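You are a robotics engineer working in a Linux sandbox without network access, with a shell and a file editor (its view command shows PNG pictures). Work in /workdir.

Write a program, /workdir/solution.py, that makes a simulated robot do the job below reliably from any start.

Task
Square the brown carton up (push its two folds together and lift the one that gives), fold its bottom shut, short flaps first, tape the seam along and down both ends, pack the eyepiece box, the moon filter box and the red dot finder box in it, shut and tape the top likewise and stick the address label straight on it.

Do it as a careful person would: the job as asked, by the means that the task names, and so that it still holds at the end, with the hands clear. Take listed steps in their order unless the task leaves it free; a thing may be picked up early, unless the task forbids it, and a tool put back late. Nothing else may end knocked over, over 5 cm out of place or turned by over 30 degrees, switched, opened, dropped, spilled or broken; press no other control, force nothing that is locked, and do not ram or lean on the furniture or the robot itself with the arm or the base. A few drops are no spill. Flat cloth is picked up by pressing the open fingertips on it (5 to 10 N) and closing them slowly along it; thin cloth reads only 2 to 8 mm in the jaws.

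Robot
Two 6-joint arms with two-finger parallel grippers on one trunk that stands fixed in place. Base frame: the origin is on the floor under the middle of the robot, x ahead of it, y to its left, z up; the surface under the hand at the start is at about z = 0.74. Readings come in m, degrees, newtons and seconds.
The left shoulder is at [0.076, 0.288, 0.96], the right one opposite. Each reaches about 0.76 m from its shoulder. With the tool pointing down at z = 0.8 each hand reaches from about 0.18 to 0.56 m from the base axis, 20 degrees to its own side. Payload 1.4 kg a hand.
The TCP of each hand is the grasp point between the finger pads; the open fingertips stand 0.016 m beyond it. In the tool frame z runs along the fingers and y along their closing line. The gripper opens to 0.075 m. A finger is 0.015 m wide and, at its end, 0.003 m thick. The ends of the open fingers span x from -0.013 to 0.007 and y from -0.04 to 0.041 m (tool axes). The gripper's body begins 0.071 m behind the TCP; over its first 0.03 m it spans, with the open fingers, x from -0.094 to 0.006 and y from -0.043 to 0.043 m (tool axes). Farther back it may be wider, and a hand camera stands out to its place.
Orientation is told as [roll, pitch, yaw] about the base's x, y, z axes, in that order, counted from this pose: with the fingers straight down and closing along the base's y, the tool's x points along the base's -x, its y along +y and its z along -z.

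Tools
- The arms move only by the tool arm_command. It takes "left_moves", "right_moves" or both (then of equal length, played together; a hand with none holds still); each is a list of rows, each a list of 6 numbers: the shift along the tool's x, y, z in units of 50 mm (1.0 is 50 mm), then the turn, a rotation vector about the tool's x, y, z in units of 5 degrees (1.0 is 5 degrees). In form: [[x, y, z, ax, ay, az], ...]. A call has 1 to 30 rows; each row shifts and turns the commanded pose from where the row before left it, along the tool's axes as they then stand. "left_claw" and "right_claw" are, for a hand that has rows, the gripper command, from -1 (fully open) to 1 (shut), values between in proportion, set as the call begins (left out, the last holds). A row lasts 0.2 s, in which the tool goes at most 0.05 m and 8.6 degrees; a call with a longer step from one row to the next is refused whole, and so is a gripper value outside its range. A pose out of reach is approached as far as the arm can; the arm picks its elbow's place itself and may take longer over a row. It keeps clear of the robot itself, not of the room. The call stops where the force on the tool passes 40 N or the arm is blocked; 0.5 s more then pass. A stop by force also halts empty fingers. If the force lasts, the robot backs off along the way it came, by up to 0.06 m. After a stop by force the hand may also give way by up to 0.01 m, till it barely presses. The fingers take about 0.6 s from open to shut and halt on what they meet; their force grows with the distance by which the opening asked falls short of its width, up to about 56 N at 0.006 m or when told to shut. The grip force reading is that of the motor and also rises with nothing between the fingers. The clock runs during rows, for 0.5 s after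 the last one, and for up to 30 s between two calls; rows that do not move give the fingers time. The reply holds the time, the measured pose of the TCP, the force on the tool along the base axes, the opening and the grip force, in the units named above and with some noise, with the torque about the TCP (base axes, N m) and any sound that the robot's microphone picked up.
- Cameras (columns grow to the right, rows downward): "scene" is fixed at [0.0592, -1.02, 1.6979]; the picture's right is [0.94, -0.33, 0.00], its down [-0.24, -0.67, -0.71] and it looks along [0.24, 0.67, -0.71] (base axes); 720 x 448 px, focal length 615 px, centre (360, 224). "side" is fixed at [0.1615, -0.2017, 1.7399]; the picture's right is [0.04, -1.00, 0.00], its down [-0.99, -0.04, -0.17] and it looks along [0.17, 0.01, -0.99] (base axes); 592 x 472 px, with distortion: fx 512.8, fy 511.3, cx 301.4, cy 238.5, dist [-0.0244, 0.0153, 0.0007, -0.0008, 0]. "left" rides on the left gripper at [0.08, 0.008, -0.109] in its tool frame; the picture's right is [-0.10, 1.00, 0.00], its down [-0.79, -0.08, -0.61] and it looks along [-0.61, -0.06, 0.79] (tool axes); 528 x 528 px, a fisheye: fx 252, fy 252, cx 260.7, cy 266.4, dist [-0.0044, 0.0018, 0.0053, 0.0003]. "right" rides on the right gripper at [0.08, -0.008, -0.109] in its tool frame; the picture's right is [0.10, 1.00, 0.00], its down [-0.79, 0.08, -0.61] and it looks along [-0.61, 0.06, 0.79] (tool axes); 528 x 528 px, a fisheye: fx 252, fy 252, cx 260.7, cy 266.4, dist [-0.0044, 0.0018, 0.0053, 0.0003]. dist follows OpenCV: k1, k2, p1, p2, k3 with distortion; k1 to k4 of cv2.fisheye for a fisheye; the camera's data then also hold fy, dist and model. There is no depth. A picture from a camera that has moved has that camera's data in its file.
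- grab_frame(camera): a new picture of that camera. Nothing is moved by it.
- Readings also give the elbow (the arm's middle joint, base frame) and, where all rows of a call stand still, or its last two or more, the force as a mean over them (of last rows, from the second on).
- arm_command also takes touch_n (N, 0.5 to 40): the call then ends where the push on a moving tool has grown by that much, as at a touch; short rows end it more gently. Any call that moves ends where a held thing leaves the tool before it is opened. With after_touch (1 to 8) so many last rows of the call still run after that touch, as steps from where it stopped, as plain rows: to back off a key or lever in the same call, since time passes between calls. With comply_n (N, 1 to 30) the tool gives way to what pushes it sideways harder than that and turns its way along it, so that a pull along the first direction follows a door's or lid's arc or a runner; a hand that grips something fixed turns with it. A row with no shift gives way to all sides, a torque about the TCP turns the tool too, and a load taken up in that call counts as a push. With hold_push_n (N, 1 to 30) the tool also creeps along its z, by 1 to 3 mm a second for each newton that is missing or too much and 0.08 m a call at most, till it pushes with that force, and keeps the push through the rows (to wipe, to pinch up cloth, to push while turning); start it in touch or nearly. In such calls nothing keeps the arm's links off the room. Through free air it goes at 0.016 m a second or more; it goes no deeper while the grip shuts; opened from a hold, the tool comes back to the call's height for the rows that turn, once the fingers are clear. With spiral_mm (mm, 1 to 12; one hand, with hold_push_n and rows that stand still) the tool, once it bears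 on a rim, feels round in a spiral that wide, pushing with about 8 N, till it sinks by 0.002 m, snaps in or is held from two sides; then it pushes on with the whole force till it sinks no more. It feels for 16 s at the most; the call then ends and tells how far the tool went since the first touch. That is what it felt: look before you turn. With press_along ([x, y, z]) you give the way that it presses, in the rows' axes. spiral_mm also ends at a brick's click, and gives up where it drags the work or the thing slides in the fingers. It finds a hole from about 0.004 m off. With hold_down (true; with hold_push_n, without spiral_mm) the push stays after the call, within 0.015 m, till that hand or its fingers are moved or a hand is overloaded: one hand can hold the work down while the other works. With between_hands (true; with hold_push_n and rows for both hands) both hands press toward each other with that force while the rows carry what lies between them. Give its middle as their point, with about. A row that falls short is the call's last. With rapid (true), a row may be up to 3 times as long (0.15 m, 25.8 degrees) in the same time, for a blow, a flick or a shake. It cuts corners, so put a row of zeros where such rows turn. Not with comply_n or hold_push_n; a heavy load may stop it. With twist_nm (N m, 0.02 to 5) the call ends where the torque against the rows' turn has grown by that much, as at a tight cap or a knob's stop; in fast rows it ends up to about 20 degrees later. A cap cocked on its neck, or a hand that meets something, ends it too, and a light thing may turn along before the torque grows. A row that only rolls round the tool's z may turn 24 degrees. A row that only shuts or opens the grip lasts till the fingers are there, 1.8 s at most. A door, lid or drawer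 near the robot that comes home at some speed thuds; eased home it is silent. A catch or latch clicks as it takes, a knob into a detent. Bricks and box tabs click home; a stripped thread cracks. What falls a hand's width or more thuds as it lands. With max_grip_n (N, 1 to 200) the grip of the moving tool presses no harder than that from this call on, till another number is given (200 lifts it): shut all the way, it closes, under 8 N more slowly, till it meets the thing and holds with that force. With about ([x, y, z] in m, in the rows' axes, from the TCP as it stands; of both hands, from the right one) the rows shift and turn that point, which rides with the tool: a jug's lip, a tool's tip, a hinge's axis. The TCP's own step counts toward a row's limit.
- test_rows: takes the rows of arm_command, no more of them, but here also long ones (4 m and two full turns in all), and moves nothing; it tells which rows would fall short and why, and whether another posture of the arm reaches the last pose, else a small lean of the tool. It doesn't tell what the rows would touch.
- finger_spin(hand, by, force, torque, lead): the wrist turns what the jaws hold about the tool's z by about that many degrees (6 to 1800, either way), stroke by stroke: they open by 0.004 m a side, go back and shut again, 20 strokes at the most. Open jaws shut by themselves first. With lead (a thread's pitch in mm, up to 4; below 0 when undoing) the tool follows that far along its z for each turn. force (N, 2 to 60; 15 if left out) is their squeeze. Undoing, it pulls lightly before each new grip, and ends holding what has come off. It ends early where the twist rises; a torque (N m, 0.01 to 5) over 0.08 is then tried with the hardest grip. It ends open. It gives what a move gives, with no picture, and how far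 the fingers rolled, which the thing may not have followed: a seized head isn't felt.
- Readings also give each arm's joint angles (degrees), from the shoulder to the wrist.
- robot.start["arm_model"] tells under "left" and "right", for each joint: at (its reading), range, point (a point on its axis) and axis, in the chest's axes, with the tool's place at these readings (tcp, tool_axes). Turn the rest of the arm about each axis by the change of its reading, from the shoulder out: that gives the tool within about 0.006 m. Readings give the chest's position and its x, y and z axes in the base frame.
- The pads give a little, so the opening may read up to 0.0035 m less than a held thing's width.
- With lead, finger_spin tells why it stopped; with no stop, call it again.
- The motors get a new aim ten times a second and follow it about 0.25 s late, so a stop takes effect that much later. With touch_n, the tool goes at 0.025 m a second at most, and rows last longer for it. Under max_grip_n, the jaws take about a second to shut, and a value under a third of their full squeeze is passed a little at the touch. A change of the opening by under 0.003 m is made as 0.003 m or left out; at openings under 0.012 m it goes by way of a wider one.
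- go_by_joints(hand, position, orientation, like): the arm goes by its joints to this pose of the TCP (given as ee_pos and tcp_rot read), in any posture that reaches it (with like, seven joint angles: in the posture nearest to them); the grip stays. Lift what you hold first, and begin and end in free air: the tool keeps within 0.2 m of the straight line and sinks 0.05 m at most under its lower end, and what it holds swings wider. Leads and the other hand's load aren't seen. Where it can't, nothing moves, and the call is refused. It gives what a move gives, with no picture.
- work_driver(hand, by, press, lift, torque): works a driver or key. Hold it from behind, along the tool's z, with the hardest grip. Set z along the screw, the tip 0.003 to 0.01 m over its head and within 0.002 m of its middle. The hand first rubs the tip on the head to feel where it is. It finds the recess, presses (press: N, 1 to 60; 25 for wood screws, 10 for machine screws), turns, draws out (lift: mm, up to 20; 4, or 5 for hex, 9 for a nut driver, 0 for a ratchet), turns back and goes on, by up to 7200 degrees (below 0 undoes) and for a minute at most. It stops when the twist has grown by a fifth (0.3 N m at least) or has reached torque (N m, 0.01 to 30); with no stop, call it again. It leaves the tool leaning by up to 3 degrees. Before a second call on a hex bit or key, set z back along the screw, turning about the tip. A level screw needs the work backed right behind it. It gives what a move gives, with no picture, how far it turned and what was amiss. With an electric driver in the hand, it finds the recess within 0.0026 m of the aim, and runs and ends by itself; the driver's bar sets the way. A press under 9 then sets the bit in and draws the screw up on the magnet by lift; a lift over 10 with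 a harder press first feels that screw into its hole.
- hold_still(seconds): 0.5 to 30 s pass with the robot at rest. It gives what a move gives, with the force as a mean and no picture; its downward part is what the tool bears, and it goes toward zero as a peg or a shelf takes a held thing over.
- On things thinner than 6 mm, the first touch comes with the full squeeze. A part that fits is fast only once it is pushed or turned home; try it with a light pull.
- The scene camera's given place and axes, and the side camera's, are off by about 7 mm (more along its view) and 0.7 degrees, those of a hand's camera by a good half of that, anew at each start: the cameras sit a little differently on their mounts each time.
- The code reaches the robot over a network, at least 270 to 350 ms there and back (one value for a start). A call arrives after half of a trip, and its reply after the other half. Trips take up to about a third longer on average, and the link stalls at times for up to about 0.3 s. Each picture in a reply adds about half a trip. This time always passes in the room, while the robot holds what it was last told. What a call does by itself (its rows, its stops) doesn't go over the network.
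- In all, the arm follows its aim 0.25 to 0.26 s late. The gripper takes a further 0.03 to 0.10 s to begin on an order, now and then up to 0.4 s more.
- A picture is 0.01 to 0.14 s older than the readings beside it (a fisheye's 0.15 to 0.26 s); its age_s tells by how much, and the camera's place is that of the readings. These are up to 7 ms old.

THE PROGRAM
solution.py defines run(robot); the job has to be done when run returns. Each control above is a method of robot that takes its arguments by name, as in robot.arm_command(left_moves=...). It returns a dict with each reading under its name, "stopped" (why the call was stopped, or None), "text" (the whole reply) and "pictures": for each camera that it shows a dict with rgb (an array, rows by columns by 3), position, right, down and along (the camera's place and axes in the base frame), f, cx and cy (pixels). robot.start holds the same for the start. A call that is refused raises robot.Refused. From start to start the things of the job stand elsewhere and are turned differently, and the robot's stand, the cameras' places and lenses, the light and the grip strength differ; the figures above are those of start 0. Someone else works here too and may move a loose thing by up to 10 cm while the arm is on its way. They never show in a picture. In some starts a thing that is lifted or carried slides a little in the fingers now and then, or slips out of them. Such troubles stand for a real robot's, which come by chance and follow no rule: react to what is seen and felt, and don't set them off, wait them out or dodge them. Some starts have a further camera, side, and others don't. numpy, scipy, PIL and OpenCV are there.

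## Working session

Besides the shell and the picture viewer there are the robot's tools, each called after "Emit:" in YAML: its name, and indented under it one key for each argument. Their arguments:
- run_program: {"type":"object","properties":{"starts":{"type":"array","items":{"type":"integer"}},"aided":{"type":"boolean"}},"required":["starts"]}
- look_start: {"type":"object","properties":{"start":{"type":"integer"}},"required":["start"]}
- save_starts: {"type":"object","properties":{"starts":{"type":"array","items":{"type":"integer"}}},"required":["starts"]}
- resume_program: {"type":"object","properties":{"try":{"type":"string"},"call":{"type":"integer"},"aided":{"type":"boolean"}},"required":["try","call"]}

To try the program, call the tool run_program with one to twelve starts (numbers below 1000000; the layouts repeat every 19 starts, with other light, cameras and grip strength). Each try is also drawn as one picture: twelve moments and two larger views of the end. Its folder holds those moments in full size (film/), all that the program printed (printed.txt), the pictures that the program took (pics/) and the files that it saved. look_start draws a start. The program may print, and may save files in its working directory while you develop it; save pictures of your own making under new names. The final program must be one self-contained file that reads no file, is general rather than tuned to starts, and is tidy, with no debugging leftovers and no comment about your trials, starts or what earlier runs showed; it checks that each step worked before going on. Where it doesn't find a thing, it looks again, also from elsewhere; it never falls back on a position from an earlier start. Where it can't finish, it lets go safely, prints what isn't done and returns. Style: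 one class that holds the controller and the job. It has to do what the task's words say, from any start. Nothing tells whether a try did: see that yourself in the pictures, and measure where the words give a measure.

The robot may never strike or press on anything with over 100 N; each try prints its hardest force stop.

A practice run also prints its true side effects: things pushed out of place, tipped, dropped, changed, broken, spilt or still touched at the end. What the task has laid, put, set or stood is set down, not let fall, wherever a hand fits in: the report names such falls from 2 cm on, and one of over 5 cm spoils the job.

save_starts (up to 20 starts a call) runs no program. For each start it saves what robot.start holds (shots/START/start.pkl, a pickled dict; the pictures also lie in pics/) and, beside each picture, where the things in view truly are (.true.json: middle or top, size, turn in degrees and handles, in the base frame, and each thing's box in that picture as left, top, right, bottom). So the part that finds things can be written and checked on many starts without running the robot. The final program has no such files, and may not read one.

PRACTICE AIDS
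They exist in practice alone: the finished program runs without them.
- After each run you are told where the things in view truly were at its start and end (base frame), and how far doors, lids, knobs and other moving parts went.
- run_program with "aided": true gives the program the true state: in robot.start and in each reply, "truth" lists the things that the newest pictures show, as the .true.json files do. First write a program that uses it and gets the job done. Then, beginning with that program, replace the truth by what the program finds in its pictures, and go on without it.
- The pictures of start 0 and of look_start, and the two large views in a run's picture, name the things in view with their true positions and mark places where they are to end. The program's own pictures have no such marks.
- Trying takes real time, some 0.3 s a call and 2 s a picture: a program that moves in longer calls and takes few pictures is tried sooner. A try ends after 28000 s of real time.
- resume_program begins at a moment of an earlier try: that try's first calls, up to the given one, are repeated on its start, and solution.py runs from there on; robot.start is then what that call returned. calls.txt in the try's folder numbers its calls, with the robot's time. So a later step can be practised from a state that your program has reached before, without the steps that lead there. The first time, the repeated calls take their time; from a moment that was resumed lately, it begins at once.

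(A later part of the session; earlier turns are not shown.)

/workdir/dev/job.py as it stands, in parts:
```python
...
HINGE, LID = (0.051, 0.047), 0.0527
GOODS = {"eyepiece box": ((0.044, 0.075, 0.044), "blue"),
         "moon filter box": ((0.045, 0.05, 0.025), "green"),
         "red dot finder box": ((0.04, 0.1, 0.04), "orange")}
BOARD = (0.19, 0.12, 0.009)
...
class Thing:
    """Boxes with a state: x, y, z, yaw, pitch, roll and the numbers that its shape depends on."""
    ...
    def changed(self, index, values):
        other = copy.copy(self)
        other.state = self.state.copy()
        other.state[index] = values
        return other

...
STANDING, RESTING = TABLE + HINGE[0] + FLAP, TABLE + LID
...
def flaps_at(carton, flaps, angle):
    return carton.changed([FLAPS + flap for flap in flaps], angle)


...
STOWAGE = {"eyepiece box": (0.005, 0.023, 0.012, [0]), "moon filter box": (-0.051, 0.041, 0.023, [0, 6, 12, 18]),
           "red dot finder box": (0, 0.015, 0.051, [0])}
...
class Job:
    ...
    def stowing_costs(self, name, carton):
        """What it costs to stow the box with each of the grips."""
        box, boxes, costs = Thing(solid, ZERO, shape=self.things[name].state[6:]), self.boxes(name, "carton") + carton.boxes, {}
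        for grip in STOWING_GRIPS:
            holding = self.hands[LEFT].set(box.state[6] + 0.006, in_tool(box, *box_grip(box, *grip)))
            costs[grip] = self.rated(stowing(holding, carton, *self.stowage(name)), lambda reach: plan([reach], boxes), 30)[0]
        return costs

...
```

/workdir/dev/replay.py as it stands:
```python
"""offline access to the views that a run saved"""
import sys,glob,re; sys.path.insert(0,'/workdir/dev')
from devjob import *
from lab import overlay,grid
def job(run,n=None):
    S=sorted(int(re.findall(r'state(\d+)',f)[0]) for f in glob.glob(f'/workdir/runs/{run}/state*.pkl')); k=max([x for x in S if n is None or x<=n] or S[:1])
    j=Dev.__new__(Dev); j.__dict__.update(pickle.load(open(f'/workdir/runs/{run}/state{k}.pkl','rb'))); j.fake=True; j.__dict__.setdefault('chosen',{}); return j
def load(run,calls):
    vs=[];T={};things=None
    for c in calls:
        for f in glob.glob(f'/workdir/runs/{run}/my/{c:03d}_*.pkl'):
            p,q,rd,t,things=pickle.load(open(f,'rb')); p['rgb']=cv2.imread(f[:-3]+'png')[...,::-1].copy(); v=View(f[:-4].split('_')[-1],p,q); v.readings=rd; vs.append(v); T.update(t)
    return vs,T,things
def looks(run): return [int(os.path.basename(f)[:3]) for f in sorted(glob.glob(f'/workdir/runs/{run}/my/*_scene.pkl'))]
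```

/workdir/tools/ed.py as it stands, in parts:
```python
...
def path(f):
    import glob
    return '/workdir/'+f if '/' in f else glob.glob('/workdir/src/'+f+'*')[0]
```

```bash
cd /workdir; cat > /tmp/a.py <<'E'
import sys; sys.path.insert(0,'/workdir/dev')
from replay import *
import job as J
j=job('080_start152',245); c=flaps_at(Thing(carton_parts,(0,0,RESTING),0,shape=[90]+[0]*8),range(4,8),90)
for k in ('eyepiece box','red dot finder box','board'): pass
B=dict(j.things)
j.things={k:v for k,v in B.items() if k in('table','wall','moon filter box','eyepiece box','red dot finder box')}
for k in GOODS: j.things[k]=j.things[k].changed(1,.45)
def f(name,cc):
    v=min(j.stowing_costs(name,cc).values()); return '  -' if v>99 else f'{v:3.0f}'
for yaw in (105,125,145):
  print('yaw',yaw)
  for x in (.34,.40,.46):
    o=[]
    for y in (-.08,-.14,-.18,-.21,-.24):
        cc=c.changed([0,1,3],(x,y,yaw)); s=f('eyepiece box',cc)
        for m in (1,-1):
            J.STOWAGE['moon filter box']=(-.051*m,.041,.023,[0,6,12,18]); s+=f('moon filter box',cc)
        o.append(s)
    print(x,' | '.join(o))
E
time python /tmp/a.py
```

```text
yaw 105
0.34   1  1  4 |   0  1  7 |   0  6 12 |   2  - 12 |   4  - 16
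0.4   5  3 18 |   2  4 16 |   3  - 14 |   5  - 15 |  10  -  -
0.46   - 27  - |   6 25  - |   8  - 19 |   -  -  - |   -  -  -
yaw 125
0.34   0  1 12 |   0  4 12 |   1  8 12 |   2  - 12 |   5  - 29
0.4   0  1 12 |   1  6 12 |   2  - 12 |   5  -  - |   -  -  -
0.46   0  6 12 |   2  - 12 |   6  -  - |   -  -  - |   -  -  -
yaw 145
0.34   1  1  4 |   3  3  7 |   5  7 18 |   - 12  - |   -  -  -
0.4   0  1  8 |   1  6 13 |   3  - 15 |   5  - 16 |   8  -  -
0.46   1  8 12 |   2  - 12 |   5  - 29 |   -  -  - |   -  -  -
real	0m24.576s
user	0m24.347s
sys	0m0.104s
```

```bash
cd /workdir; wc -l src/*.py; cat src/g_job.py
```

```text
   203 src/a_geometry.py
   144 src/b_things.py
   382 src/c_vision.py
   218 src/d_planning.py
   349 src/e_strokes.py
   357 src/f_control.py
   814 src/g_job.py
  2467 total

    # ------------------------------------------------------------ choosing places

    def room(self, thing, *but):
        """The gap between the thing and the nearest other one, the table apart."""
        return distance(thing.points, self.boxes("table", *but)).min()

    def inside_edge(self, thing, along, across):
        """How far the given extent of the thing, along and across its yaw, stays from the table's front edge."""
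        return thing.centre[0] - abs(along * cos(thing.yaw)) - abs(across * sin(thing.yaw)) - self.things["table"].centre[0]

    @staticmethod
    def rated(options, rate, most):
        """Of (cost, option) pairs, the one that costs least once what rate gives for its option is added."""
        best = (np.inf, None)
        for count, (cost, option) in enumerate(sorted(options, key=lambda pair: pair[0])):
            if cost >= best[0] - 0.5 or count >= most * (1 if best[0] < cost + 8 else 4):
                break
            best = min(best, (cost + rate(option), option), key=lambda pair: pair[0])
        return best

    def cheapest(self, options, rate, most=25):
        best = self.rated(options, rate, most)[1]
        if best is None:
            raise Unfinished("there is no place where the hands can get at the work")
        return best

    def least_cost(self, reaches, boxes):
        """What the cheapest of several reaches costs, each of which offers one orientation."""
        return self.rated([(reach.dislike[0], reach) for reach in reaches], lambda reach: plan([reach], boxes) - reach.dislike[0], 40)[0]

    def best_way(self, ways, but=("carton",), beside=False):
        """The cheapest of several lists of reaches, planned."""
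        return self.cheapest([(0, way) for way in ways], lambda way: self.plan(*way, but=but, beside=beside))

    def flat_places(self):
        """Places for the flat carton, each after how far it would have to be drawn."""
        for x, y, yaw in itertools.product(np.arange(0.33, 0.53, 0.02), np.arange(-0.3, -0.08, 0.015), (-100, -90, -80)):
            there = self.carton.changed([0, 1, 3], (x, y, yaw))
            if self.inside_edge(there, 0.18, 0.05) > 0.02:
                yield (norm(there.centre - self.carton.centre) + abs(yaw - self.carton.yaw) * 0.002) / 0.05, there

    def squaring_cost(self, carton):
        """What it costs to square the flat carton up at its place, and then to take it by a flap."""
        lack, boxes = max(0.02 - min(self.room(lying(carton, corner), "carton") for corner in (2, 25)), 0), self.boxes("carton")
        if lack > 0.018:
            return np.inf
        squared = lying(carton.changed(0, carton.centre[0] - 0.008), 88)
        taking = min(plan([pinching(self.hands[LEFT], [flaps_at(squared, [NEAR], -bend)], NEAR, 0)], boxes) for bend in (0, 9))
        return plan(squaring(self.hands, carton), boxes) + (lack / 0.008) ** 2 - 4 + np.clip(taking / 2 - 3, 0, 10)

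    def stations(self, height):
        """Places for the upright carton where it can be shut and taped, each after how likely that is to be hard."""
        for x, y, yaw in itertools.product(np.arange(0.32, 0.57, 0.02), np.arange(-0.225, -0.02, 0.015), range(121, 142, 4)):
            carton = Thing(carton_parts, (x, y, height), yaw, shape=[90] + [0] * 8)
            aside = y + 0.145 - 0.008 * (yaw - 130) + 0.25 * (x - 0.4) - 0.4 * (STANDING - height)
            inside, room = self.inside_edge(carton, 0.11, 0.08), self.room(carton, "carton")
            if abs(aside) < 0.07 and inside > -0.035 and room > 0.01:
                lack = np.hypot(max(0.06 - room, 0), max(0.005 - inside, 0))
                yield (lack / 0.02) ** 2 + (aside / 0.03) ** 2 + ((x - 0.41) / 0.06) ** 2 + ((yaw - 129) / 8) ** 2, carton

    def station(self, height):
        return self.cheapest(self.stations(height), self.shutting_cost, 15)

    def remembered(self, choose, *arguments):
        """The place that this way of choosing gave when it was first asked."""
        key = choose.__name__, *np.round(arguments, 2)
        if key not in self.chosen:
            self.chosen[key] = choose(*arguments)
        return self.chosen[key]

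    # ------------------------------------------------------------ squaring the carton and standing it up

    def drag(self, target):
        reaches = dragging(self.hands, self.carton, target)
        self.begin(*self.best_way([reaches]))
        self.carry_on(reaches, 1, 3)
        self.carry_on(reaches, 3, speed=STEADY)
        self.track(target)

    def push_folds(self, slant):
        """Pushes the carton's two folds together and lifts the one that gives."""
        def span():
            return norm(self.where(lifter, lifter.steps[4]) - self.where(stop, stop.steps[4]))

        stop, lifter = reaches = self.best_way([squaring(self.hands, self.carton, slant)])
        carton, along = self.carton, heading(self.carton.yaw)
        self.begin(*reaches)
        self.feel({reach: reach.steps[1] for reach in reaches})
        opened = self.carry_on(reaches, 2, 4) and span() > norm(np.subtract(*folds(carton))) - 0.8 * OVERLAP
        if opened:
            for reach in reaches:
                reach.bias += along * dot(self.where(reach, reach.steps[4]) - reach.steps[4].point, along)
            self.carry_on(reaches, 4, 8, 0.06, rest=3)
            before = span()
            opened = self.carry_on(reaches, 8, 12, 0.07) and (0.012 if carton.state[CORNER] < 30 else -0.02) < before - span() < 0.05
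        if opened:
            self.carry_on(reaches, 12, None, 0.08, rest=3)
            self.withdraw({LEFT: 0.005 * Z, RIGHT: 0.15 * along})
            carton = carton.changed(slice(2), (carton.centre + self.where(stop, stop.steps[4]) - folds(carton)[0])[:2])
        else:
            self.follow({reach: [reach.steps[4]._replace(force=ZERO)] for reach in reaches}, 0.07)
        self.withdraw({LEFT: 0.02 * Z - 0.02 * along, RIGHT: 0.02 * Z + 0.02 * along})
        self.track(*(lying(carton, corner) for corner in np.arange(2, 68, 5)[::-1 if opened else 1]))

    def overbend(self):
        """Takes the walls so far past square that they spring back to about square."""
        reaches = self.best_way([overbending(self.hands, self.carton)])
        self.begin(*reaches)
        self.carry_on(reaches, 1, 3)
        self.carry_on(reaches, 3, 7, 0.06)
        self.carry_on(reaches, 7, 10, 0.12)
        self.call("hold_still", seconds=8 if self.carton.state[CORNER] > 70 else 3)
        self.carry_on(reaches, 10, speed=STEADY)
        self.track(*(lying(self.carton, corner) for corner in range(88, 30, -5)))

    def make_room(self):
        """Draws the flat carton to where its folds are good to get at, and first moves the gun away if it is too near."""
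        cost, target = self.rated(self.flat_places(), self.squaring_cost, 250)
        if cost > 6 and not self.gun_home and distance((target or self.carton).points, self.things["gun"].boxes).min() < 0.07:
            self.find("gun", RIGHT)
            self.move_gun(self.gun_aside())
            self.track(self.carton)
            target = None
        target = target or self.cheapest(self.flat_places(), self.squaring_cost, 250)
        for _ in range(3):
            if self.squaring_cost(self.carton) < self.squaring_cost(target) + 4:
                return
            self.drag(target)

    def square(self):
        for slant in (-7, -11, -3):
            if self.carton.state[CORNER] < 15:
                self.make_room()
            if self.carton.state[CORNER] < 52:
                self.push_folds(slant)
            if 52 <= self.carton.state[CORNER] < 81:
                self.overbend()
            if self.carton.state[CORNER] >= 81:
                return
        if self.carton.state[CORNER] < 76:
            raise Unfinished("the carton could not be squared")

    def swing(self, cartons, pivot, gain=0.0):
        """Carries the carton, between two fingertips, through these poses and lets go."""
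        def span():
            return norm(np.subtract(*(self.where(reach, reach.steps[1]) for reach in reaches)))

        reaches = self.best_way([squeezing(self.hands, cartons, pivot, follow) for follow in (1, 0.7, 0.4)])
        self.begin(*reaches)
        self.settle({reach: reach.steps[0] for reach in reaches})
        self.carry_on(reaches, 1, 3)
        self.feel({reach: reach.steps[2] for reach in reaches})
        held = span()
        for index in range(3, len(cartons) + 2):
            if not self.carry_on(reaches, index, index + 1, 0.07, gain=gain) or span() < held - 0.025:
                break
        self.follow({reach: [reach.steps[index]._replace(force=ZERO)] for reach in reaches})
        self.withdraw({reach.hand.name: -0.03 * reach.steps[index].way for reach in reaches})

    def shutting_cost(self, carton):
        """What it costs to tape the seam and, where they still stand, to fold the flaps that are hard to get at."""
        boxes, flaps = self.boxes("carton"), carton.state[FLAPS:]
        cost = sum(plan(way, boxes) for way in taping(self.hands, carton))
        for flap, folded in ((FAR, ENDS), (RIGHT_END, [LEFT_END])):
            if cost < np.inf and flaps[flap] < FOLDED:
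                before = flaps_at(carton, folded, 90 if flap == FAR else 55)
                cost += min(plan(folding(self.hands, before, name, flap), boxes) for name in HANDS)
        if cost < np.inf and flaps[RIGHT_END] < 80:
            cost += plan(overfolding(self.hands, flaps_at(carton, ENDS, 55)), boxes)
        return cost

    def shift(self, target):
        """Shifts the upright carton as far towards the target as the hands can take it in one go."""
        def poses(share):
            return [between(self.carton, target, part) for part in np.linspace(0, share, 4)]

        share = self.cheapest([(12 * (1 - share), share) for share in (1, 0.7, 0.5, 0.3)], lambda share: min(
            plan(squeezing(self.hands, poses(share), ZERO, follow), self.boxes("carton")) for follow in (1, 0.4)))
        cartons = poses(share)
        across = cartons[-1].axes[:, 1]
        self.swing(cartons + cartons[-1:], ZERO, 0.7 * np.outer(across, across))
        self.track(cartons[-1])

    def bring_to_station(self):
        for worse in (4, 4, 7, 12, FEASIBLE):
            if (cost := self.shutting_cost(self.carton)) < 8:
                return
            station = self.carton.changed(slice(4), self.remembered(self.station, self.carton.centre[2]).state[:4])
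            if cost < self.shutting_cost(station) + worse:
                return
            self.shift(station)
        raise Unfinished("the carton could not be brought to where it can be shut and taped")

    def raisings(self, start, end):
        """Ways to take the lying carton by its upper long flap and to stand it up, each after what it costs."""
        swept = [box for carton in raising(start, end, 0) for box in carton.boxes]
        return [((bend / 7) ** 2, [pinching(self.hands[name], raising(start, end, bend), NEAR, aside), waiting(self.hands[OTHER[name]], swept)])
                for bend, aside, name in itertools.product((0, 5, 9, 14), (0, -0.05, 0.05), HANDS)]

    def raising_cost(self, end, start):
        return min(plan(way, self.boxes("carton")) + cost for cost, way in self.raisings(start, end)[::6])

    def bring_within_reach(self, end):
        """Shifts the lying carton if it is much easier to stand up from elsewhere."""
        if (cost := self.raising_cost(end, self.carton)) > 12:
            places = []
            for x, y, yaw in itertools.product(*[np.arange(-0.06, 0.07, 0.02)] * 2, (0, -12, 12)):
                there = self.carton.changed(slice(4), self.carton.state[:4] + (x, y, 0, yaw))
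                if self.inside_edge(there, 0.105, 0.126) > 0 and self.room(there, "carton") > 0.012:
                    places.append(((np.hypot(x, y) / 0.04) ** 2 + (yaw / 15) ** 2, there))
            less, there = self.rated(places, partial(self.raising_cost, end), 20)
            if less < cost - 5:
                with contextlib.suppress(Unfinished):
                    self.shift(there)

    @contextlib.contextmanager
    def pinch(self, *reaches):
        """Takes hold of flaps at the second steps of the reaches; afterwards lets go and leaves."""
        for index in (0, 1):
            self.settle({reach: reach.steps[index] for reach in reaches})
        try:
            for reach in reaches:
                self.grip(reach.hand.set(0), 35)
            yield
        finally:
            for reach in reaches:
                self.grip(reach.hand)
        self.carry_on(reaches, -1, speed=STEADY)

    def stand_up(self, *choice):
        """Stands the lying carton, with the end up that faces the robot, at the place that is chosen so."""
        if not self.lies():
            return
        station = self.remembered(*choice)
        end = self.carton.changed(slice(6), station.state[:6]).changed(3, station.yaw - 180)
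        self.bring_within_reach(end)
        start = self.carton
        holder, idle = self.cheapest(self.raisings(start, end), lambda way: self.plan(*way, but=["carton"]))
        self.begin(holder, idle)
        with self.pinch(holder):
            self.carry_on([holder], 2, -2, STEADY)
            self.close_in({holder: holder.steps[-2]})
        self.track(end.changed(3, station.yaw), scans=() if end.state[FLAPS + 4] else [(CORNER, range(70, 111, 3))], instead=start)
        if self.lies():
            raise Unfinished("the carton did not stand up")

    def lies(self):
        return self.carton.state[5] == 90

    def lay_down(self):
        """Lays the carton, which stands on its top flaps, on a long wall with those flaps towards the robot."""
        if self.lies():
            return
        standing, station = self.carton, self.remembered(self.packing_place)
        start = Thing(carton_parts, self.carton.centre, self.carton.yaw - 180, 0, 180, [90] + [0] * 4 + [90] * 4)
        boxes, options = self.boxes("carton"), []
        pivot, upright = vec(0, 0.035, -0.02), start.changed(slice(6), station.state[:6] - 180 * np.eye(6)[3])
        for x, y, yaw in itertools.product(np.arange(0.46, 0.59, 0.015), np.arange(-0.24, -0.03, 0.02), (-90, -80, -70, -60)):
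            end = start.changed(slice(6), (x, y, GROUND + WIDTH / 2, yaw, 0, 90))
            if self.inside_edge(end, 0.105, 0.126) > 0.01:
                options.append((((x - 0.48) / 0.03) ** 2 + ((y - start.centre[1]) / 0.07) ** 2 + ((yaw + 75) / 20) ** 2, end))

        def rate(end):
            poses = laying(start, end)
            lack = max(0.03 - min(self.room(pose, "carton") for pose in poses[1::2]), 0)
            cost = (lack / 0.008) ** 2 + (plan(squeezing(self.hands, poses, pivot, 0.7), boxes) if lack < 0.022 else np.inf)
            return cost + self.raising_cost(upright, end) if cost < FEASIBLE else np.inf
< truncated lines 278-531 >
...lambda gun: self.gun_cost([gun], {TAPING_GRIP: 0}) + self.gun_cost([self.things["gun"], gun], TURNING_GRIPS), 60)

    def gun_aside(self):
        """A place for the gun farther from the middle of the table."""
        gun = self.things["gun"]
        places = [gun.changed(slice(4), gun.state[:4] + (x, y, 0, yaw))
                  for x, y, yaw in itertools.product((0, -0.02, 0.02), (-0.09, -0.07, -0.05), (0, 15, -15))]
        return self.cheapest([(max(0.09 + there.centre[1] - gun.centre[1], 0) / 0.01, there) for there in places
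                              if self.inside_edge(there, 0, 0) > 0.1],
                             lambda there: self.gun_cost([gun, there], TURNING_GRIPS))

    def gun_ways(self, guns, costs):
        """Ways to take the gun, given in one or more poses, with each of the grips, whose further costs are given."""
        for grip, cost in costs.items():
            reach = taking(self.hands[RIGHT].set(GUN_OPENING), guns, gun_grip(*grip))
            reach.dislike += cost
            yield reach

    def gun_cost(self, guns, costs):
        return self.least_cost(self.gun_ways(guns, costs), self.boxes("gun"))

    def take_gun(self, costs, *targets):
        self.take("gun", RIGHT, self.gun_ways([self.things["gun"], *targets], costs), HANDLE, GUN_WEIGHT)
        self.gun_home = self.gun_home or self.load.origin

    def move_gun(self, target):
        self.take_gun(TURNING_GRIPS, target)
        self.put(target)
        self.find("gun", RIGHT)

    def return_gun(self):
        if self.gun_home:
            self.find("gun", RIGHT)
            self.move_gun(self.gun_home)
            gun = self.things["gun"]
            if norm(gun.centre - self.gun_home.centre) > 0.025 or abs(wrapped(gun.yaw - self.gun_home.yaw)) > 15:
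                raise Unfinished("the gun is not back in its place")

    def line_up(self, *guns):
        """Looks along the seam at the gun and makes up for how far its roller is to one side. Says whether it sits as it was taken."""
        arm, held, holding, across = self.arm(RIGHT), self.held(RIGHT), self.hands[RIGHT], heading(self.carton.yaw + 90)
        roller, spread = held.centre + held.axes @ ROLLER, vec(0.012, 0.012, 0.008, 3, 3, 3)
        gun = Thing(partial(placed, held.boxes, -roller, np.eye(3)), roller)
        self.face(roller + 0.04 * Z, {LEFT: heading(self.carton.yaw) + 0.8 * Z}, 0.2)
        self.hands[RIGHT] = holding.set(holding.width)
        sight = self.glance([LEFT])
        self.hands[RIGHT] = holding
        carton = sight.locate([self.carton], (0.014, 0.014, 0), others=gun.boxes)[0]
        gun = sight.locate([gun], (0.03, 0.03, 0), spread, carton.boxes)[0]
        (carton, gun), scores = sight.fit([carton, gun], [ON_TABLE, spread], reaches=(3, 2, 2))
        error = (gun.centre - carton.centre) @ carton.axes[:, 1] - (roller - self.carton.centre) @ across
        if min(scores) > 0.33:
            for reach in guns:
                reach.at = (roller + error * across - arm.tcp) @ arm.axes
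        return scores[1] > 0.33 and abs(error) < 0.036

    def roll(self, gun, steps, speed=GENTLE, rest=0):
        """Rolls the gun through the steps and steers it back onto the seam after each."""
        across = heading(self.carton.yaw + 90)
        for step in steps:
            self.follow({gun: [step]}, speed, 0.7 * np.outer(across, across), rest)

    def roll_onto_top(self, gun, below, above, on):
        """Feels for the wall at the step below its edge, and rolls round that edge, higher each time it catches."""
        seam = heading(self.carton.yaw)
        self.roll(gun, [below], 0.07)
        start = self.where(gun, below)
        gun.bias = gun.bias + seam * dot(start - below.point, seam)
        for lift in range(4):
            self.follow({gun: [above._replace(point=above.point + lift * (0.005 * Z + 0.004 * seam))]}, 0.03)
            if dot(self.where(gun, above) - start, seam) > 0.011:
                self.roll(gun, [on._replace(point=on.point + lift * 0.004 * seam)])
                if dot(self.where(gun, on) - start, seam) > 0.014:
                    return
        raise Unfinished("the gun's roller caught on an edge")

    def roll_off_top(self, gun, edge):
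        """Rolls on till the roller drops off the top, and takes its last place there for the edge."""
        seam, top = heading(self.carton.yaw), self.where(gun, edge)
        for shift in np.arange(-0.016, 0.05, 0.011):
            self.roll(gun, [edge._replace(point=edge.point + shift * seam)])
            if self.where(gun, edge)[2] < top[2] - 0.008:
                miss = top + PLY * Z - edge.point
                gun.bias = gun.bias + seam * dot(miss, seam) + Z * miss[2]
                return
            top = self.where(gun, edge)
        raise Unfinished("the gun's roller did not get off the top")

    def hold_down(self, reach, step):
        """Brings a fingertip straight down on the step's place, and only then presses."""
        self.close_in({reach: lifted(step, 0.02)}, STEADY, 0.004)
        self.follow({reach: [lifted(step, 0, 0.1), step]}, STEADY)

    def lay_tape(self):
        (gun, astride), (onward, beside) = stages = taping(self.hands, self.carton)
        for reaches in stages:
            self.plan(*reaches, but=["carton"])
        seam = heading(self.carton.yaw)
        self.begin(gun, astride)
        self.settle({gun: gun.steps[0]})
        if not self.line_up(gun, onward) and not self.failed:
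            raise Unfinished("the gun has turned in the fingers")
        self.begin(astride)
        self.settle({gun: gun.steps[1], astride: astride.steps[0]}, STEADY)
        self.carry_on([astride], 1, 2, 0.06)
        self.hands[LEFT] = astride.hand.set(0.046)
        if not self.carry_on([astride], 2):
            raise Unfinished("the flaps could not be pressed shut")
        self.carton, self.sounds, free = flaps_at(self.carton, range(4), 90), "", gun.bias
        self.roll(gun, gun.steps[2:3], rest=3)
        self.roll(gun, gun.steps[3:5])
        if "rip" not in self.sounds:
            raise Unfinished("no tape was heard to run off on the first end")
        self.roll_onto_top(gun, *gun.steps[5:8])
        self.roll(gun, gun.steps[8:])
        if norm(self.where(gun, gun.steps[-1]) - gun.steps[-1].point) > 0.04:
            raise Unfinished("the tape did not get onto the top")
        self.follow({astride: astride.steps[::-1]}, 0.12)
        self.line_up(onward)
        self.begin(beside)
        onward.bias = gun.bias + seam * dot(free - gun.bias, seam)
        self.roll(onward, onward.steps[1:4], 0.07)
        wide, close = beside.steps[4::2]
        self.hold_down(beside, wide)
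        self.roll_off_top(onward, onward.steps[4])
        self.roll(onward, onward.steps[5:6])
        self.follow({beside: [lifted(wide, 0), lifted(wide, 0.02)]}, 0.12)
        self.hold_down(beside, close)
        self.roll(onward, onward.steps[6:8])
        self.carry_on([onward], 8, 10)
        self.carry_on([onward], 10, speed=STEADY)
        self.follow({beside: [lifted(close, 0), lifted(close, 0.02), beside.steps[0]]}, 0.12)

    def taped(self):
        """Whether the tape shows along the seam and down the end where it was cut."""
        shut = flaps_at(self.carton, range(4), 90)
        sight = self.track(shut, scans=[(FLAPS + flap, range(90, 39, -10)) for flap in (FAR, NEAR)],
                           sides={**SIDES, LEFT: heading(shut.yaw) + 0.7 * Z}, away=0.25)
        spots = [(along, LID, Z) for along in np.linspace(-0.09, 0.09, 7)]
        spots += [(LENGTH / 2 + PLY, LID - down, X) for down in (0.015, 0.025, 0.035)]
        for along, up, normal in spots:
            points = self.carton.centre + vec(*[(along, across, up) for across in (-0.011, 0.011, -0.046, 0.046)]) @ self.carton.axes.T
            if sight.redder(points[:2], points[2:], self.carton.axes @ normal) < 0.2:
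                return False
        self.carton = flaps_at(self.carton, range(4), 90)
        return True

    def tape(self):
        if self.carton.state[FLAPS + FAR] > 75 and self.taped():
            return
        self.fold((FAR, NEAR), FOLDED, 2)
        self.bring_to_station()
        self.find("gun", RIGHT)
        if self.gun_cost([self.things["gun"]], {TAPING_GRIP: 0}) > 8:
            self.move_gun(self.gun_rest())
        self.take_gun({TAPING_GRIP: 0})
        self.lay_tape()
        self.put(self.load.origin)
        if not self.taped():
            raise Unfinished("the tape does not run all the way")

    # ------------------------------------------------------------ labelling

    def label_place(self, aside):
        """The label on the top, along the seam and mostly on one flap."""
        return Thing(solid, self.carton.centre + self.carton.axes @ vec(0, aside, LID + LABEL[2]), self.carton.yaw + 90, shape=LABEL, colour="white")

    def label_way(self):
        """The best grip on the label and the best side of the seam for it."""
        def rate(option):
            return (plan([peeling(self.hands[LEFT], self.things["feeder"], option[0])], self.boxes("feeder"))
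                    + plan([labelling(self.hands[LEFT], self.label_place(option[1]), option[0])], self.boxes()))

        return self.cheapest([((azimuth / 25) ** 2, (label_grip(azimuth, flip), aside))
                              for azimuth in range(-60, 46, 15) for flip in (0, 180) for aside in (0.024, -0.024)], rate, 32)

    def label_stayed(self, sight):
        """Whether the label shows on its feeder more than in the fingers."""
        spots = vec(*itertools.product((-0.02, 0, 0.02), (-0.015, 0, 0.015), [0.001]))
        on_feeder, in_fingers = (sight.share(label.centre + spots @ label.axes.T, "white", self.boxes("feeder", "carton"))
                                 for label in (self.things["feeder"], self.held(LEFT)))
        return on_feeder > in_fingers

    def peel_label(self, grip):
        feeder = self.things["feeder"]
        peeler, = self.best_way([[peeling(self.hands[LEFT], feeder, grip)]], ["feeder"], beside=True)
        self.begin(peeler)
        self.aim_at("feeder", peeler)
        self.settle({peeler: peeler.steps[1]})
        label = Thing(solid, ZERO, shape=LABEL, colour="white")
        self.grip(peeler.hand.set(0, in_tool(label, PINCH - TIP * grip[:, 2], grip)))
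        self.load = Load("label", LEFT, self.held(LEFT), 0.02)
        self.carry_on([peeler], 2)

    def held(self, hand):
        """The thing in the hand, where it is now."""
        arm, held = self.arm(hand), self.hands[hand].held
        return held.posed(arm.tcp + arm.axes @ held.centre, arm.axes @ held.axes)

    def press(self, label, places):
        """Presses on the label at these places along it, and stays on the last."""
        presser, = self.best_way([[pressing(self.hands[RIGHT], label, places, 8)]], beside=True)
        self.begin(presser)
        self.carry_on([presser], 1, -1)

    def hover_label(self, goal, grip):
        layer, = self.best_way([[labelling(self.hands[LEFT], goal, grip)]], ())
        layer.hand = self.hands[LEFT]
        self.begin(layer)
        return layer

    def stick_label(self):
        self.park(RIGHT)
        self.find("feeder", LEFT)
        grip, aside = self.label_way()
        self.peel_label(grip)
        self.hover_label(self.label_place(aside), grip)
        if self.label_stayed(self.track(self.carton, sides={RIGHT: SIDES[RIGHT]})):
            self.grip(self.hands[LEFT].set(0.02))
            self.load = None
            raise Unfinished("the label stayed on its feeder")
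        goal = self.label_place(aside)
        layer = self.hover_label(goal, grip)
        self.close_in({layer: layer.steps[0]})
        layer.axes = turn(Z, wrapped(goal.yaw - self.held(LEFT).yaw, 180)) @ layer.axes
        self.carry_on([layer], 1, 4)
        self.press(goal, (0.045, 0.026, 0.007))
        self.grip(layer.hand.set(0.014))
        layer.hand, self.load = self.hands[LEFT], None
        self.carry_on([layer], 4, 5)
        self.carry_on([layer], 5, speed=STEADY)
        self.withdraw({RIGHT: 0.02 * Z})
        self.park(LEFT)
        self.press(goal, (-0.012, -0.03, -0.047))
        self.withdraw({RIGHT: 0.04 * Z})

    def check_label(self):
        sight = self.track(self.carton)
        label, score = sight.locate([self.label_place(0)], (0.05, 0.05, 20))
        if score < 0.45 or abs(wrapped(label.yaw - self.carton.yaw - 90, 180)) > 5:
            raise Unfinished("the label is not straight on the carton")

    # ------------------------------------------------------------ the whole job

    def let_go(self):
        """Takes the hands off the work and puts a load back where it came from."""
        if not self.withdraw({name: 0.035 * Z - 0.02 * self.arm(name).axes[:, 2] for name in HANDS}):
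            for name in HANDS:
                any(self.withdraw({name: shift}) for shift in (vec(0.01, 0, 0.04), vec(0.035, 0, 0.03), vec(-0.02, 0, 0.03)))
        if self.load:
            self.put(self.load.origin)

    def steps(self):
        def shutting(end):
            return [(f"fold the short {end} flaps", self.fold_short_flaps), (f"fold the long {end} flaps", self.fold_long_flaps),
                    (f"tape the {end}", self.tape)]

        return [("find the things", self.survey), ("square the carton up", self.square),
                ("stand it bottom up", partial(self.stand_up, self.station, STANDING)), *shutting("bottom"),
                ("lay it down", self.lay_down), ("stand it on its bottom", partial(self.stand_up, self.packing_place)),
                *((f"pack the {name}", partial(self.stow, name)) for name in STOWAGE),
                *shutting("top"), ("put the tape gun back", self.return_gun), ("stick the label on", self.stick_label),
                ("check the label", self.check_label), ("take the hands away", partial(self.park, *HANDS))]

    def do(self, words, step):
        """Tries a step till it works, a few times at most and each time in another way, and says whether it did."""
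        self.failed = ()
        for attempt in range(7):
            try:
                self.begun = ()
                if attempt and "carton" in self.things:
                    self.track(self.carton, scans=[(FLAPS + flap, range(-28, 113, 4)) for flap in range(4) if not self.lies()])
                step()
                return True
            except Unfinished as trouble:
                print(f"Trying to {words}: {trouble}.")
            self.failed += self.begun
            with contextlib.suppress(Unfinished):
                self.let_go()
        return False

    def run(self):
        steps = self.steps()
        while steps and self.do(*steps[0]):
            del steps[0]
        if steps:
            with contextlib.suppress(Unfinished):
                self.park(*HANDS)
            print("Not done: " + "; ".join(words for words, _ in steps) + ".")


def run(robot):
    Job(robot).run()
```

```bash
cd /workdir; sed -n 276,535p src/g_job.py
```

```text
        if not self.lies():
            raise Unfinished("the carton does not lie yet")

    # ------------------------------------------------------------ flaps

    def bend(self, ways, seconds):
        """Takes the fingertips round with their flaps, harder where those lag, and after some seconds back. Returns the angle felt."""
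        reaches = self.best_way(ways)
        folds = [reach for reach in reaches if isinstance(reach, Fold)]
        self.begin(*reaches)
        self.settle({reach: reach.steps[1] for reach in reaches})
        angles, goal, wall = [np.mean([fold.start for fold in folds])], folds[0].goal, self.carton.boxes[folds[0].flap].axes
        lead = angles[0] - 8
        for fold in folds:
            fold.effort = 0.0
        while angles[-1] < goal - 4 and (len(angles) < 7 or angles[-1] > angles[-6] + 5):
            lead = min(lead + 16, angles[-1] + 16, goal)
            steps = {reach: reach.step(lead) for reach in reaches}
            if not self.follow({reach: [step] for reach, step in steps.items()}, 0.06):
                break
            tips = {reach: self.where(reach, step, FLEX) for reach, step in steps.items()}
            shift = sum(tips[reach] - reach.point for reach in reaches if reach not in folds) * np.ones(3) @ wall[:, 1] * wall[:, 1]
            angles.append(np.mean([fold.angle(tips[fold] - shift) for fold in folds]))
            for reach in reaches:
                miss = (reach.step(angles[-1]).point - tips[reach]) @ wall
                reach.bias = np.clip(reach.bias + wall @ (miss * (0.7, 0.5, 0.25)), -0.04, 0.04)
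            for fold in folds:
                fold.effort = np.clip(fold.effort + 0.1 * (lead - angles[-1]), -1, 5)
        self.call("hold_still", seconds=seconds)
        for reach in reaches:
            reach.bias = ZERO
        back = np.linspace(angles[-1], 0.45 * angles[-1], 5)
        self.follow({reach: [*(reach.step(angle, 0.003) for angle in back), reach.step(back[-1], 0.02, 0.02)] for reach in reaches}, STEADY)
        rest, flaps = np.interp(seconds, (0, 4, 10), (0.52, 0.6, 0.63)) * angles[-1], [fold.flap for fold in folds]
        self.track(flaps_at(self.carton, flaps, rest), scans=[(FLAPS + flap, np.arange(-4, rest + 25, 4)) for flap in flaps])
        return angles[-1]

    def grip(self, hand, force=200):
        """Opens or shuts a hand where it stands and returns the opening that it reaches."""
        self.hands[hand.name] = hand
        claw = 1 if hand.held else 1 - 2 * hand.width / OPEN
        self.call("arm_command", **{f"{hand.name}_moves": [[0] * 6] * 4, f"{hand.name}_claw": claw}, max_grip_n=force)
        return self.reading[f"{hand.name}_grip_width"]

    def fold(self, flaps, least, seconds):
        """Folds each of the flaps that is not yet at the least angle."""
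        for flap in flaps:
            if self.carton.state[FLAPS + flap] < least:
                felt = self.bend([folding(self.hands, self.carton, name, flap) for name in HANDS], seconds)
                if flap in ENDS and felt < 15 and max(self.carton.state[FLAPS + FAR], self.carton.state[FLAPS + NEAR]) > -3:
                    self.spread()
                self.check_flaps([flap], least)

    def spread(self):
        """Bends the long flaps out, so that the short ones no longer catch on them."""
        reaches = self.best_way([spreading(self.hands, self.carton, aside) for aside in (0, 0.04)])
        self.begin(*reaches)
        with self.pinch(*reaches):
            self.carry_on(reaches, 2, -1)
        self.track(flaps_at(self.carton, (FAR, NEAR), -7), scans=[(FLAPS + flap, range(-28, 9, 4)) for flap in (FAR, NEAR)])

    def check_flaps(self, flaps, least):
        if min(self.carton.state[FLAPS + flap] for flap in flaps) < least:
            raise Unfinished("a flap is not folded far enough")

    def fold_short_flaps(self):
        """The long flaps only get over the short ones if those rest level."""
        self.bring_to_station()
        self.fold(ENDS, 30, 0.5)
        for _ in range(2):
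            self.bend([overfolding(self.hands, self.carton)], 9)
            if min(self.carton.state[FLAPS + flap] for flap in ENDS) > 86:
                return
        self.check_flaps(ENDS, 80)

    def fold_long_flaps(self):
        self.bring_to_station()
        self.fold((FAR, NEAR), FOLDED, 2)

    # ------------------------------------------------------------ taking things and putting them down

    def take(self, name, hand, ways, width, weight=0.0, force=200):
        """Takes a thing in the best of the given ways and lifts it."""
        self.park(OTHER[hand])
        reach, = self.best_way([[way] for way in ways], [name], beside=True)
        self.begin(reach)
        thing = self.aim_at(name, reach)
        above, around = reach.steps[:2]
        self.follow({reach: [above, around._replace(point=0.2 * above.point + 0.8 * around.point)]}, STEADY)
        if self.close_in({reach: around}, blocked=0.02) > 0.02:
            raise Unfinished(f"the fingers met something beside the {name}")
        arm = self.arm(hand)
        if abs(self.grip(reach.hand.set(width, in_tool(thing, arm.tcp, arm.axes), weight), force) - width) > 0.007:
            self.grip(reach.hand)
            self.follow({reach: [above]}, STEADY)
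            raise Unfinished(f"the fingers missed the {name}")
        self.load = Load(name, hand, self.things.pop(name), reach.hand.width)
        self.follow({reach: [above]}, 0.06)

    def set_down(self, reach, opening):
        """Lowers the load from the last step of the reach, which is just above its place, and lets go."""
        holding, last = reach.hand, reach.steps[-1]
        self.hands[holding.name] = holding.set(holding.width, holding.held)
        self.follow({reach: [last._replace(point=last.point - (HOVER + 0.006) * Z)]})
        self.grip(holding.set(opening))
        self.things[self.load.name], self.load = holding.held.posed(last.point - HOVER * Z, last.twist).changed([4, 5], 0), None
        self.follow({reach: reach.steps[::-1]}, 0.12)

    def put(self, target):
        reach = placing(self.hands[self.load.hand], [raised(target, 0.06), raised(target, HOVER)])
        self.begin(reach)
        self.close_in({reach: reach.steps[0]})
        self.carry_on([reach], 1, speed=STEADY)
        self.set_down(reach, self.load.opening)

    def park(self, *names):
        self.begin(*self.best_way([[waiting(self.hands[name]) for name in names]], (), len(names) == 1))

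    # ------------------------------------------------------------ packing

    def stowage(self, name):
        """The place for a box: beside the first one that was packed, or on top of it."""
        (along, *rest), offset = STOWAGE[name], self.packed[0][0] if self.packed else 0
        return along + np.clip(0.7 * offset, -0.005, 0.006), *rest

    def stowing_costs(self, name, carton):
        """What it costs to stow the box with each of the grips."""
        box, boxes, costs = Thing(solid, ZERO, shape=self.things[name].state[6:]), self.boxes(name, "carton") + carton.boxes, {}
        for grip in STOWING_GRIPS:
            holding = self.hands[LEFT].set(box.state[6] + 0.006, in_tool(box, *box_grip(box, *grip)))
            costs[grip] = self.rated(stowing(holding, carton, *self.stowage(name)), lambda reach: plan([reach], boxes), 30)[0]
        return costs

    def box_ways(self, boxes, costs):
        """Ways to take a box, given in one or more poses, with each of the grips, whose further costs are given."""
        (width, _, height), label = boxes[0].state[6:], self.things["feeder"].boxes[0]
        for slack, tight in ((0.008 + 0.3 * height, 0), (0.012, 2)):
            hand = self.hands[LEFT].set(width + slack)
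            for (grip, cost), flip in itertools.product(costs.items(), (0, 180)):
                reach = taking(hand, [box.changed(3, box.yaw + flip) for box in boxes], box_grip(boxes[0], *grip),
                               [label._replace(half=label.half + 0.008 * Z)])
                reach.dislike += cost + tight
                yield reach

    def taking_cost(self, name, boxes, costs, carton):
        return self.least_cost(self.box_ways(boxes, costs), self.boxes(name, "carton") + carton.boxes)

    def packing_place(self):
        """A place for the open carton where the left hand can reach its floor and, if possible, the goods beside it."""
        station, options = flaps_at(self.cheapest(self.stations(RESTING), lambda _: 0), range(4, 8), 90), []
        for x, y, yaw in itertools.product(np.arange(0.3, 0.53, 0.02), np.arange(-0.21, 0.02, 0.02), range(105, 156, 10)):
            carton = station.changed([0, 1, 3], (x, y, yaw))
            beyond = max(np.hypot(x - 0.06, y - 0.3) - 0.49, 0)
            if beyond < 0.1 and self.inside_edge(carton, 0.11, 0.08) > -0.01 and (room := self.room(carton, "carton")) > 0.025:
                options.append(((beyond / 0.035) ** 2 + (max(0.08 - room, 0) / 0.02) ** 2 + (norm(carton.centre - station.centre) / 0.1) ** 2, carton))

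        def rate(carton):
            total = plan(squeezing(self.hands, [carton], ZERO, 1), self.boxes("carton"))
            for name in GOODS:
                if total < np.inf and name in self.things:
                    costs = self.stowing_costs(name, carton.changed(1, carton.centre[1] - 0.01))  # It may end a little farther off.
                    total += min(self.taking_cost(name, [self.things[name]], costs, carton), min(costs.values()) + 9)
            return total

        return self.cheapest(options, rate)

    def restage(self, name, costs):
        """Moves a box to a free place on the table from which it can be taken for stowing."""
        box, options = self.things[name], []
        for x, y, yaw in itertools.product(np.arange(0.26, 0.5, 0.03), np.arange(0.1, 0.42, 0.03), range(-90, 91, 30)):
            there = box.changed(slice(4), (x, y, TABLE + box.state[8] / 2, box.yaw + yaw))
            if self.inside_edge(there, 0.02, 0.05) > 0.02 and self.room(there, name) > 0.03:
                options.append(((norm(there.centre - box.centre) / 0.15) ** 2 + (yaw / 90) ** 2, there))
        leans = {grip: (grip[0] / 30) ** 2 for grip in MOVING_GRIPS}
        there = self.cheapest(options, lambda there: self.taking_cost(name, [there], costs, self.carton)
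                              + self.taking_cost(name, [box, there], leans, self.carton))
        self.take(name, LEFT, self.box_ways([box, there], leans), box.state[6], force=35)
        self.put(there)
        self.find(name, LEFT)

    def lay_flat(self, name):
        """Tips a box that has fallen on its side back onto its face."""
        box, size, ways = self.things[name], GOODS[name][0], []
        for way in (box.axes[:, 1], -box.axes[:, 1]):
            flat = box.changed([0, 1, 2, 6, 7, 8], (*(box.centre + 0.036 * way + (size[2] - box.state[8]) / 2 * Z), *size))
            ways.append((max(0.01 - self.room(raised(flat, BOARD[2]), name), 0) / 0.002, (tipping(self.hands[LEFT], box, way), flat)))
        self.park(RIGHT)
        reach, flat = self.cheapest(ways, lambda way: self.plan(way[0], but=[name], beside=True))
        self.begin(reach)
        self.settle({reach: reach.steps[1]})
        self.carry_on([reach], 2)
        self.things[name] = flat
        self.find(name, LEFT)
        if self.things[name].state[8] > size[2]:
            raise Unfinished(f"the {name} stays on its side")

    def lower_in(self, name):
        if self.things[name].state[8] > GOODS[name][0][2]:
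            self.lay_flat(name)
        if min(self.stowing_costs(name, self.carton).values()) > 16:
            self.shift(self.carton.changed(slice(4), self.packing_place().state[:4]))
        width, costs = self.things[name].state[6], self.stowing_costs(name, self.carton)
        if self.taking_cost(name, [self.things[name]], costs, self.carton) > min(costs.values()) + 7:
            self.restage(name, costs)
        self.take(name, LEFT, self.box_ways([self.things[name]], costs), width, force=35)
        reach = self.cheapest(stowing(self.hands[LEFT], self.carton, *self.stowage(name)), lambda reach: self.plan(reach, beside=True), 30)
        self.begin(reach)
        self.aim_at("carton", reach)
        self.settle({reach: reach.steps[1]}, STEADY)
        self.carry_on([reach], 2, speed=0.06)
        if self.where(reach, reach.steps[2])[2] > reach.steps[2].point[2] + 0.025:
            self.follow({reach: reach.steps[1::-1]}, STEADY)
            raise Unfinished(f"the {name} caught on its way into the carton")
        self.set_down(reach, width + 0.006)

    def stow(self, name):
        def place():
            return (self.things[name].centre - self.carton.centre) @ self.carton.axes

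        def inside():
            return (abs(place()) < vec(LENGTH, WIDTH, HEIGHT) / 2).all()

        try:
            self.find(name, LEFT)
        except Unfinished:
            if not inside():  # A box that was set down inside and shows nowhere else lies in the shade of the walls.
                raise
        if not inside():
            self.lower_in(name)
            sight = self.track(self.carton, sides={LEFT: Z})
            box, score = sight.locate([raised(self.things[name], -0.008)], (0.035, 0.035, 30), (0.01, 0.01, 0.004, 5), self.carton.boxes)
            if score < 0.25:
                raise Unfinished(f"the {name} does not show in the carton")
            self.things[name] = box
        self.packed.append(place())
        del self.things[name]

    # ------------------------------------------------------------ taping

    def gun_rest(self):
        """A place near the gun's own where it lies turned so that it can be taken for taping."""
        home, options = self.gun_home or self.things["gun"], []
        for x, y, yaw in itertools.product(np.arange(-0.09, 0.03, 0.02), np.arange(-0.02, 0.09, 0.02), range(35, 76, 10)):
            gun = home.changed([0, 1, 3], (*(home.centre[:2] + (x, y)), yaw))
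            if self.inside_edge(gun, 0, 0) > 0.06:
                options.append(((max(0.12 - self.room(gun, "gun"), 0) / 0.03) ** 2 + (np.hypot(x, y - 0.02) / 0.05) ** 2, gun))
        return self.cheapest(options, lambda gun: self.gun_cost([gun], {TAPING_GRIP: 0}) + self.gun_cost([self.things["gun"], gun], TURNING_GRIPS), 60)

    def gun_aside(self):
        """A place for the gun farther from the middle of the table."""
        gun = self.things["gun"]
        places = [gun.changed(slice(4), gun.state[:4] + (x, y, 0, yaw))
                  for x, y, yaw in itertools.product((0, -0.02, 0.02), (-0.09, -0.07, -0.05), (0, 15, -15))]
        return self.cheapest([(max(0.09 + there.centre[1] - gun.centre[1], 0) / 0.01, there) for there in places
                              if self.inside_edge(there, 0, 0) > 0.1],
                             lambda there: self.gun_cost([gun, there], TURNING_GRIPS))

    def gun_ways(self, guns, costs):
        """Ways to take the gun, given in one or more poses, with each of the grips, whose further costs are given."""
        for grip, cost in costs.items():
```

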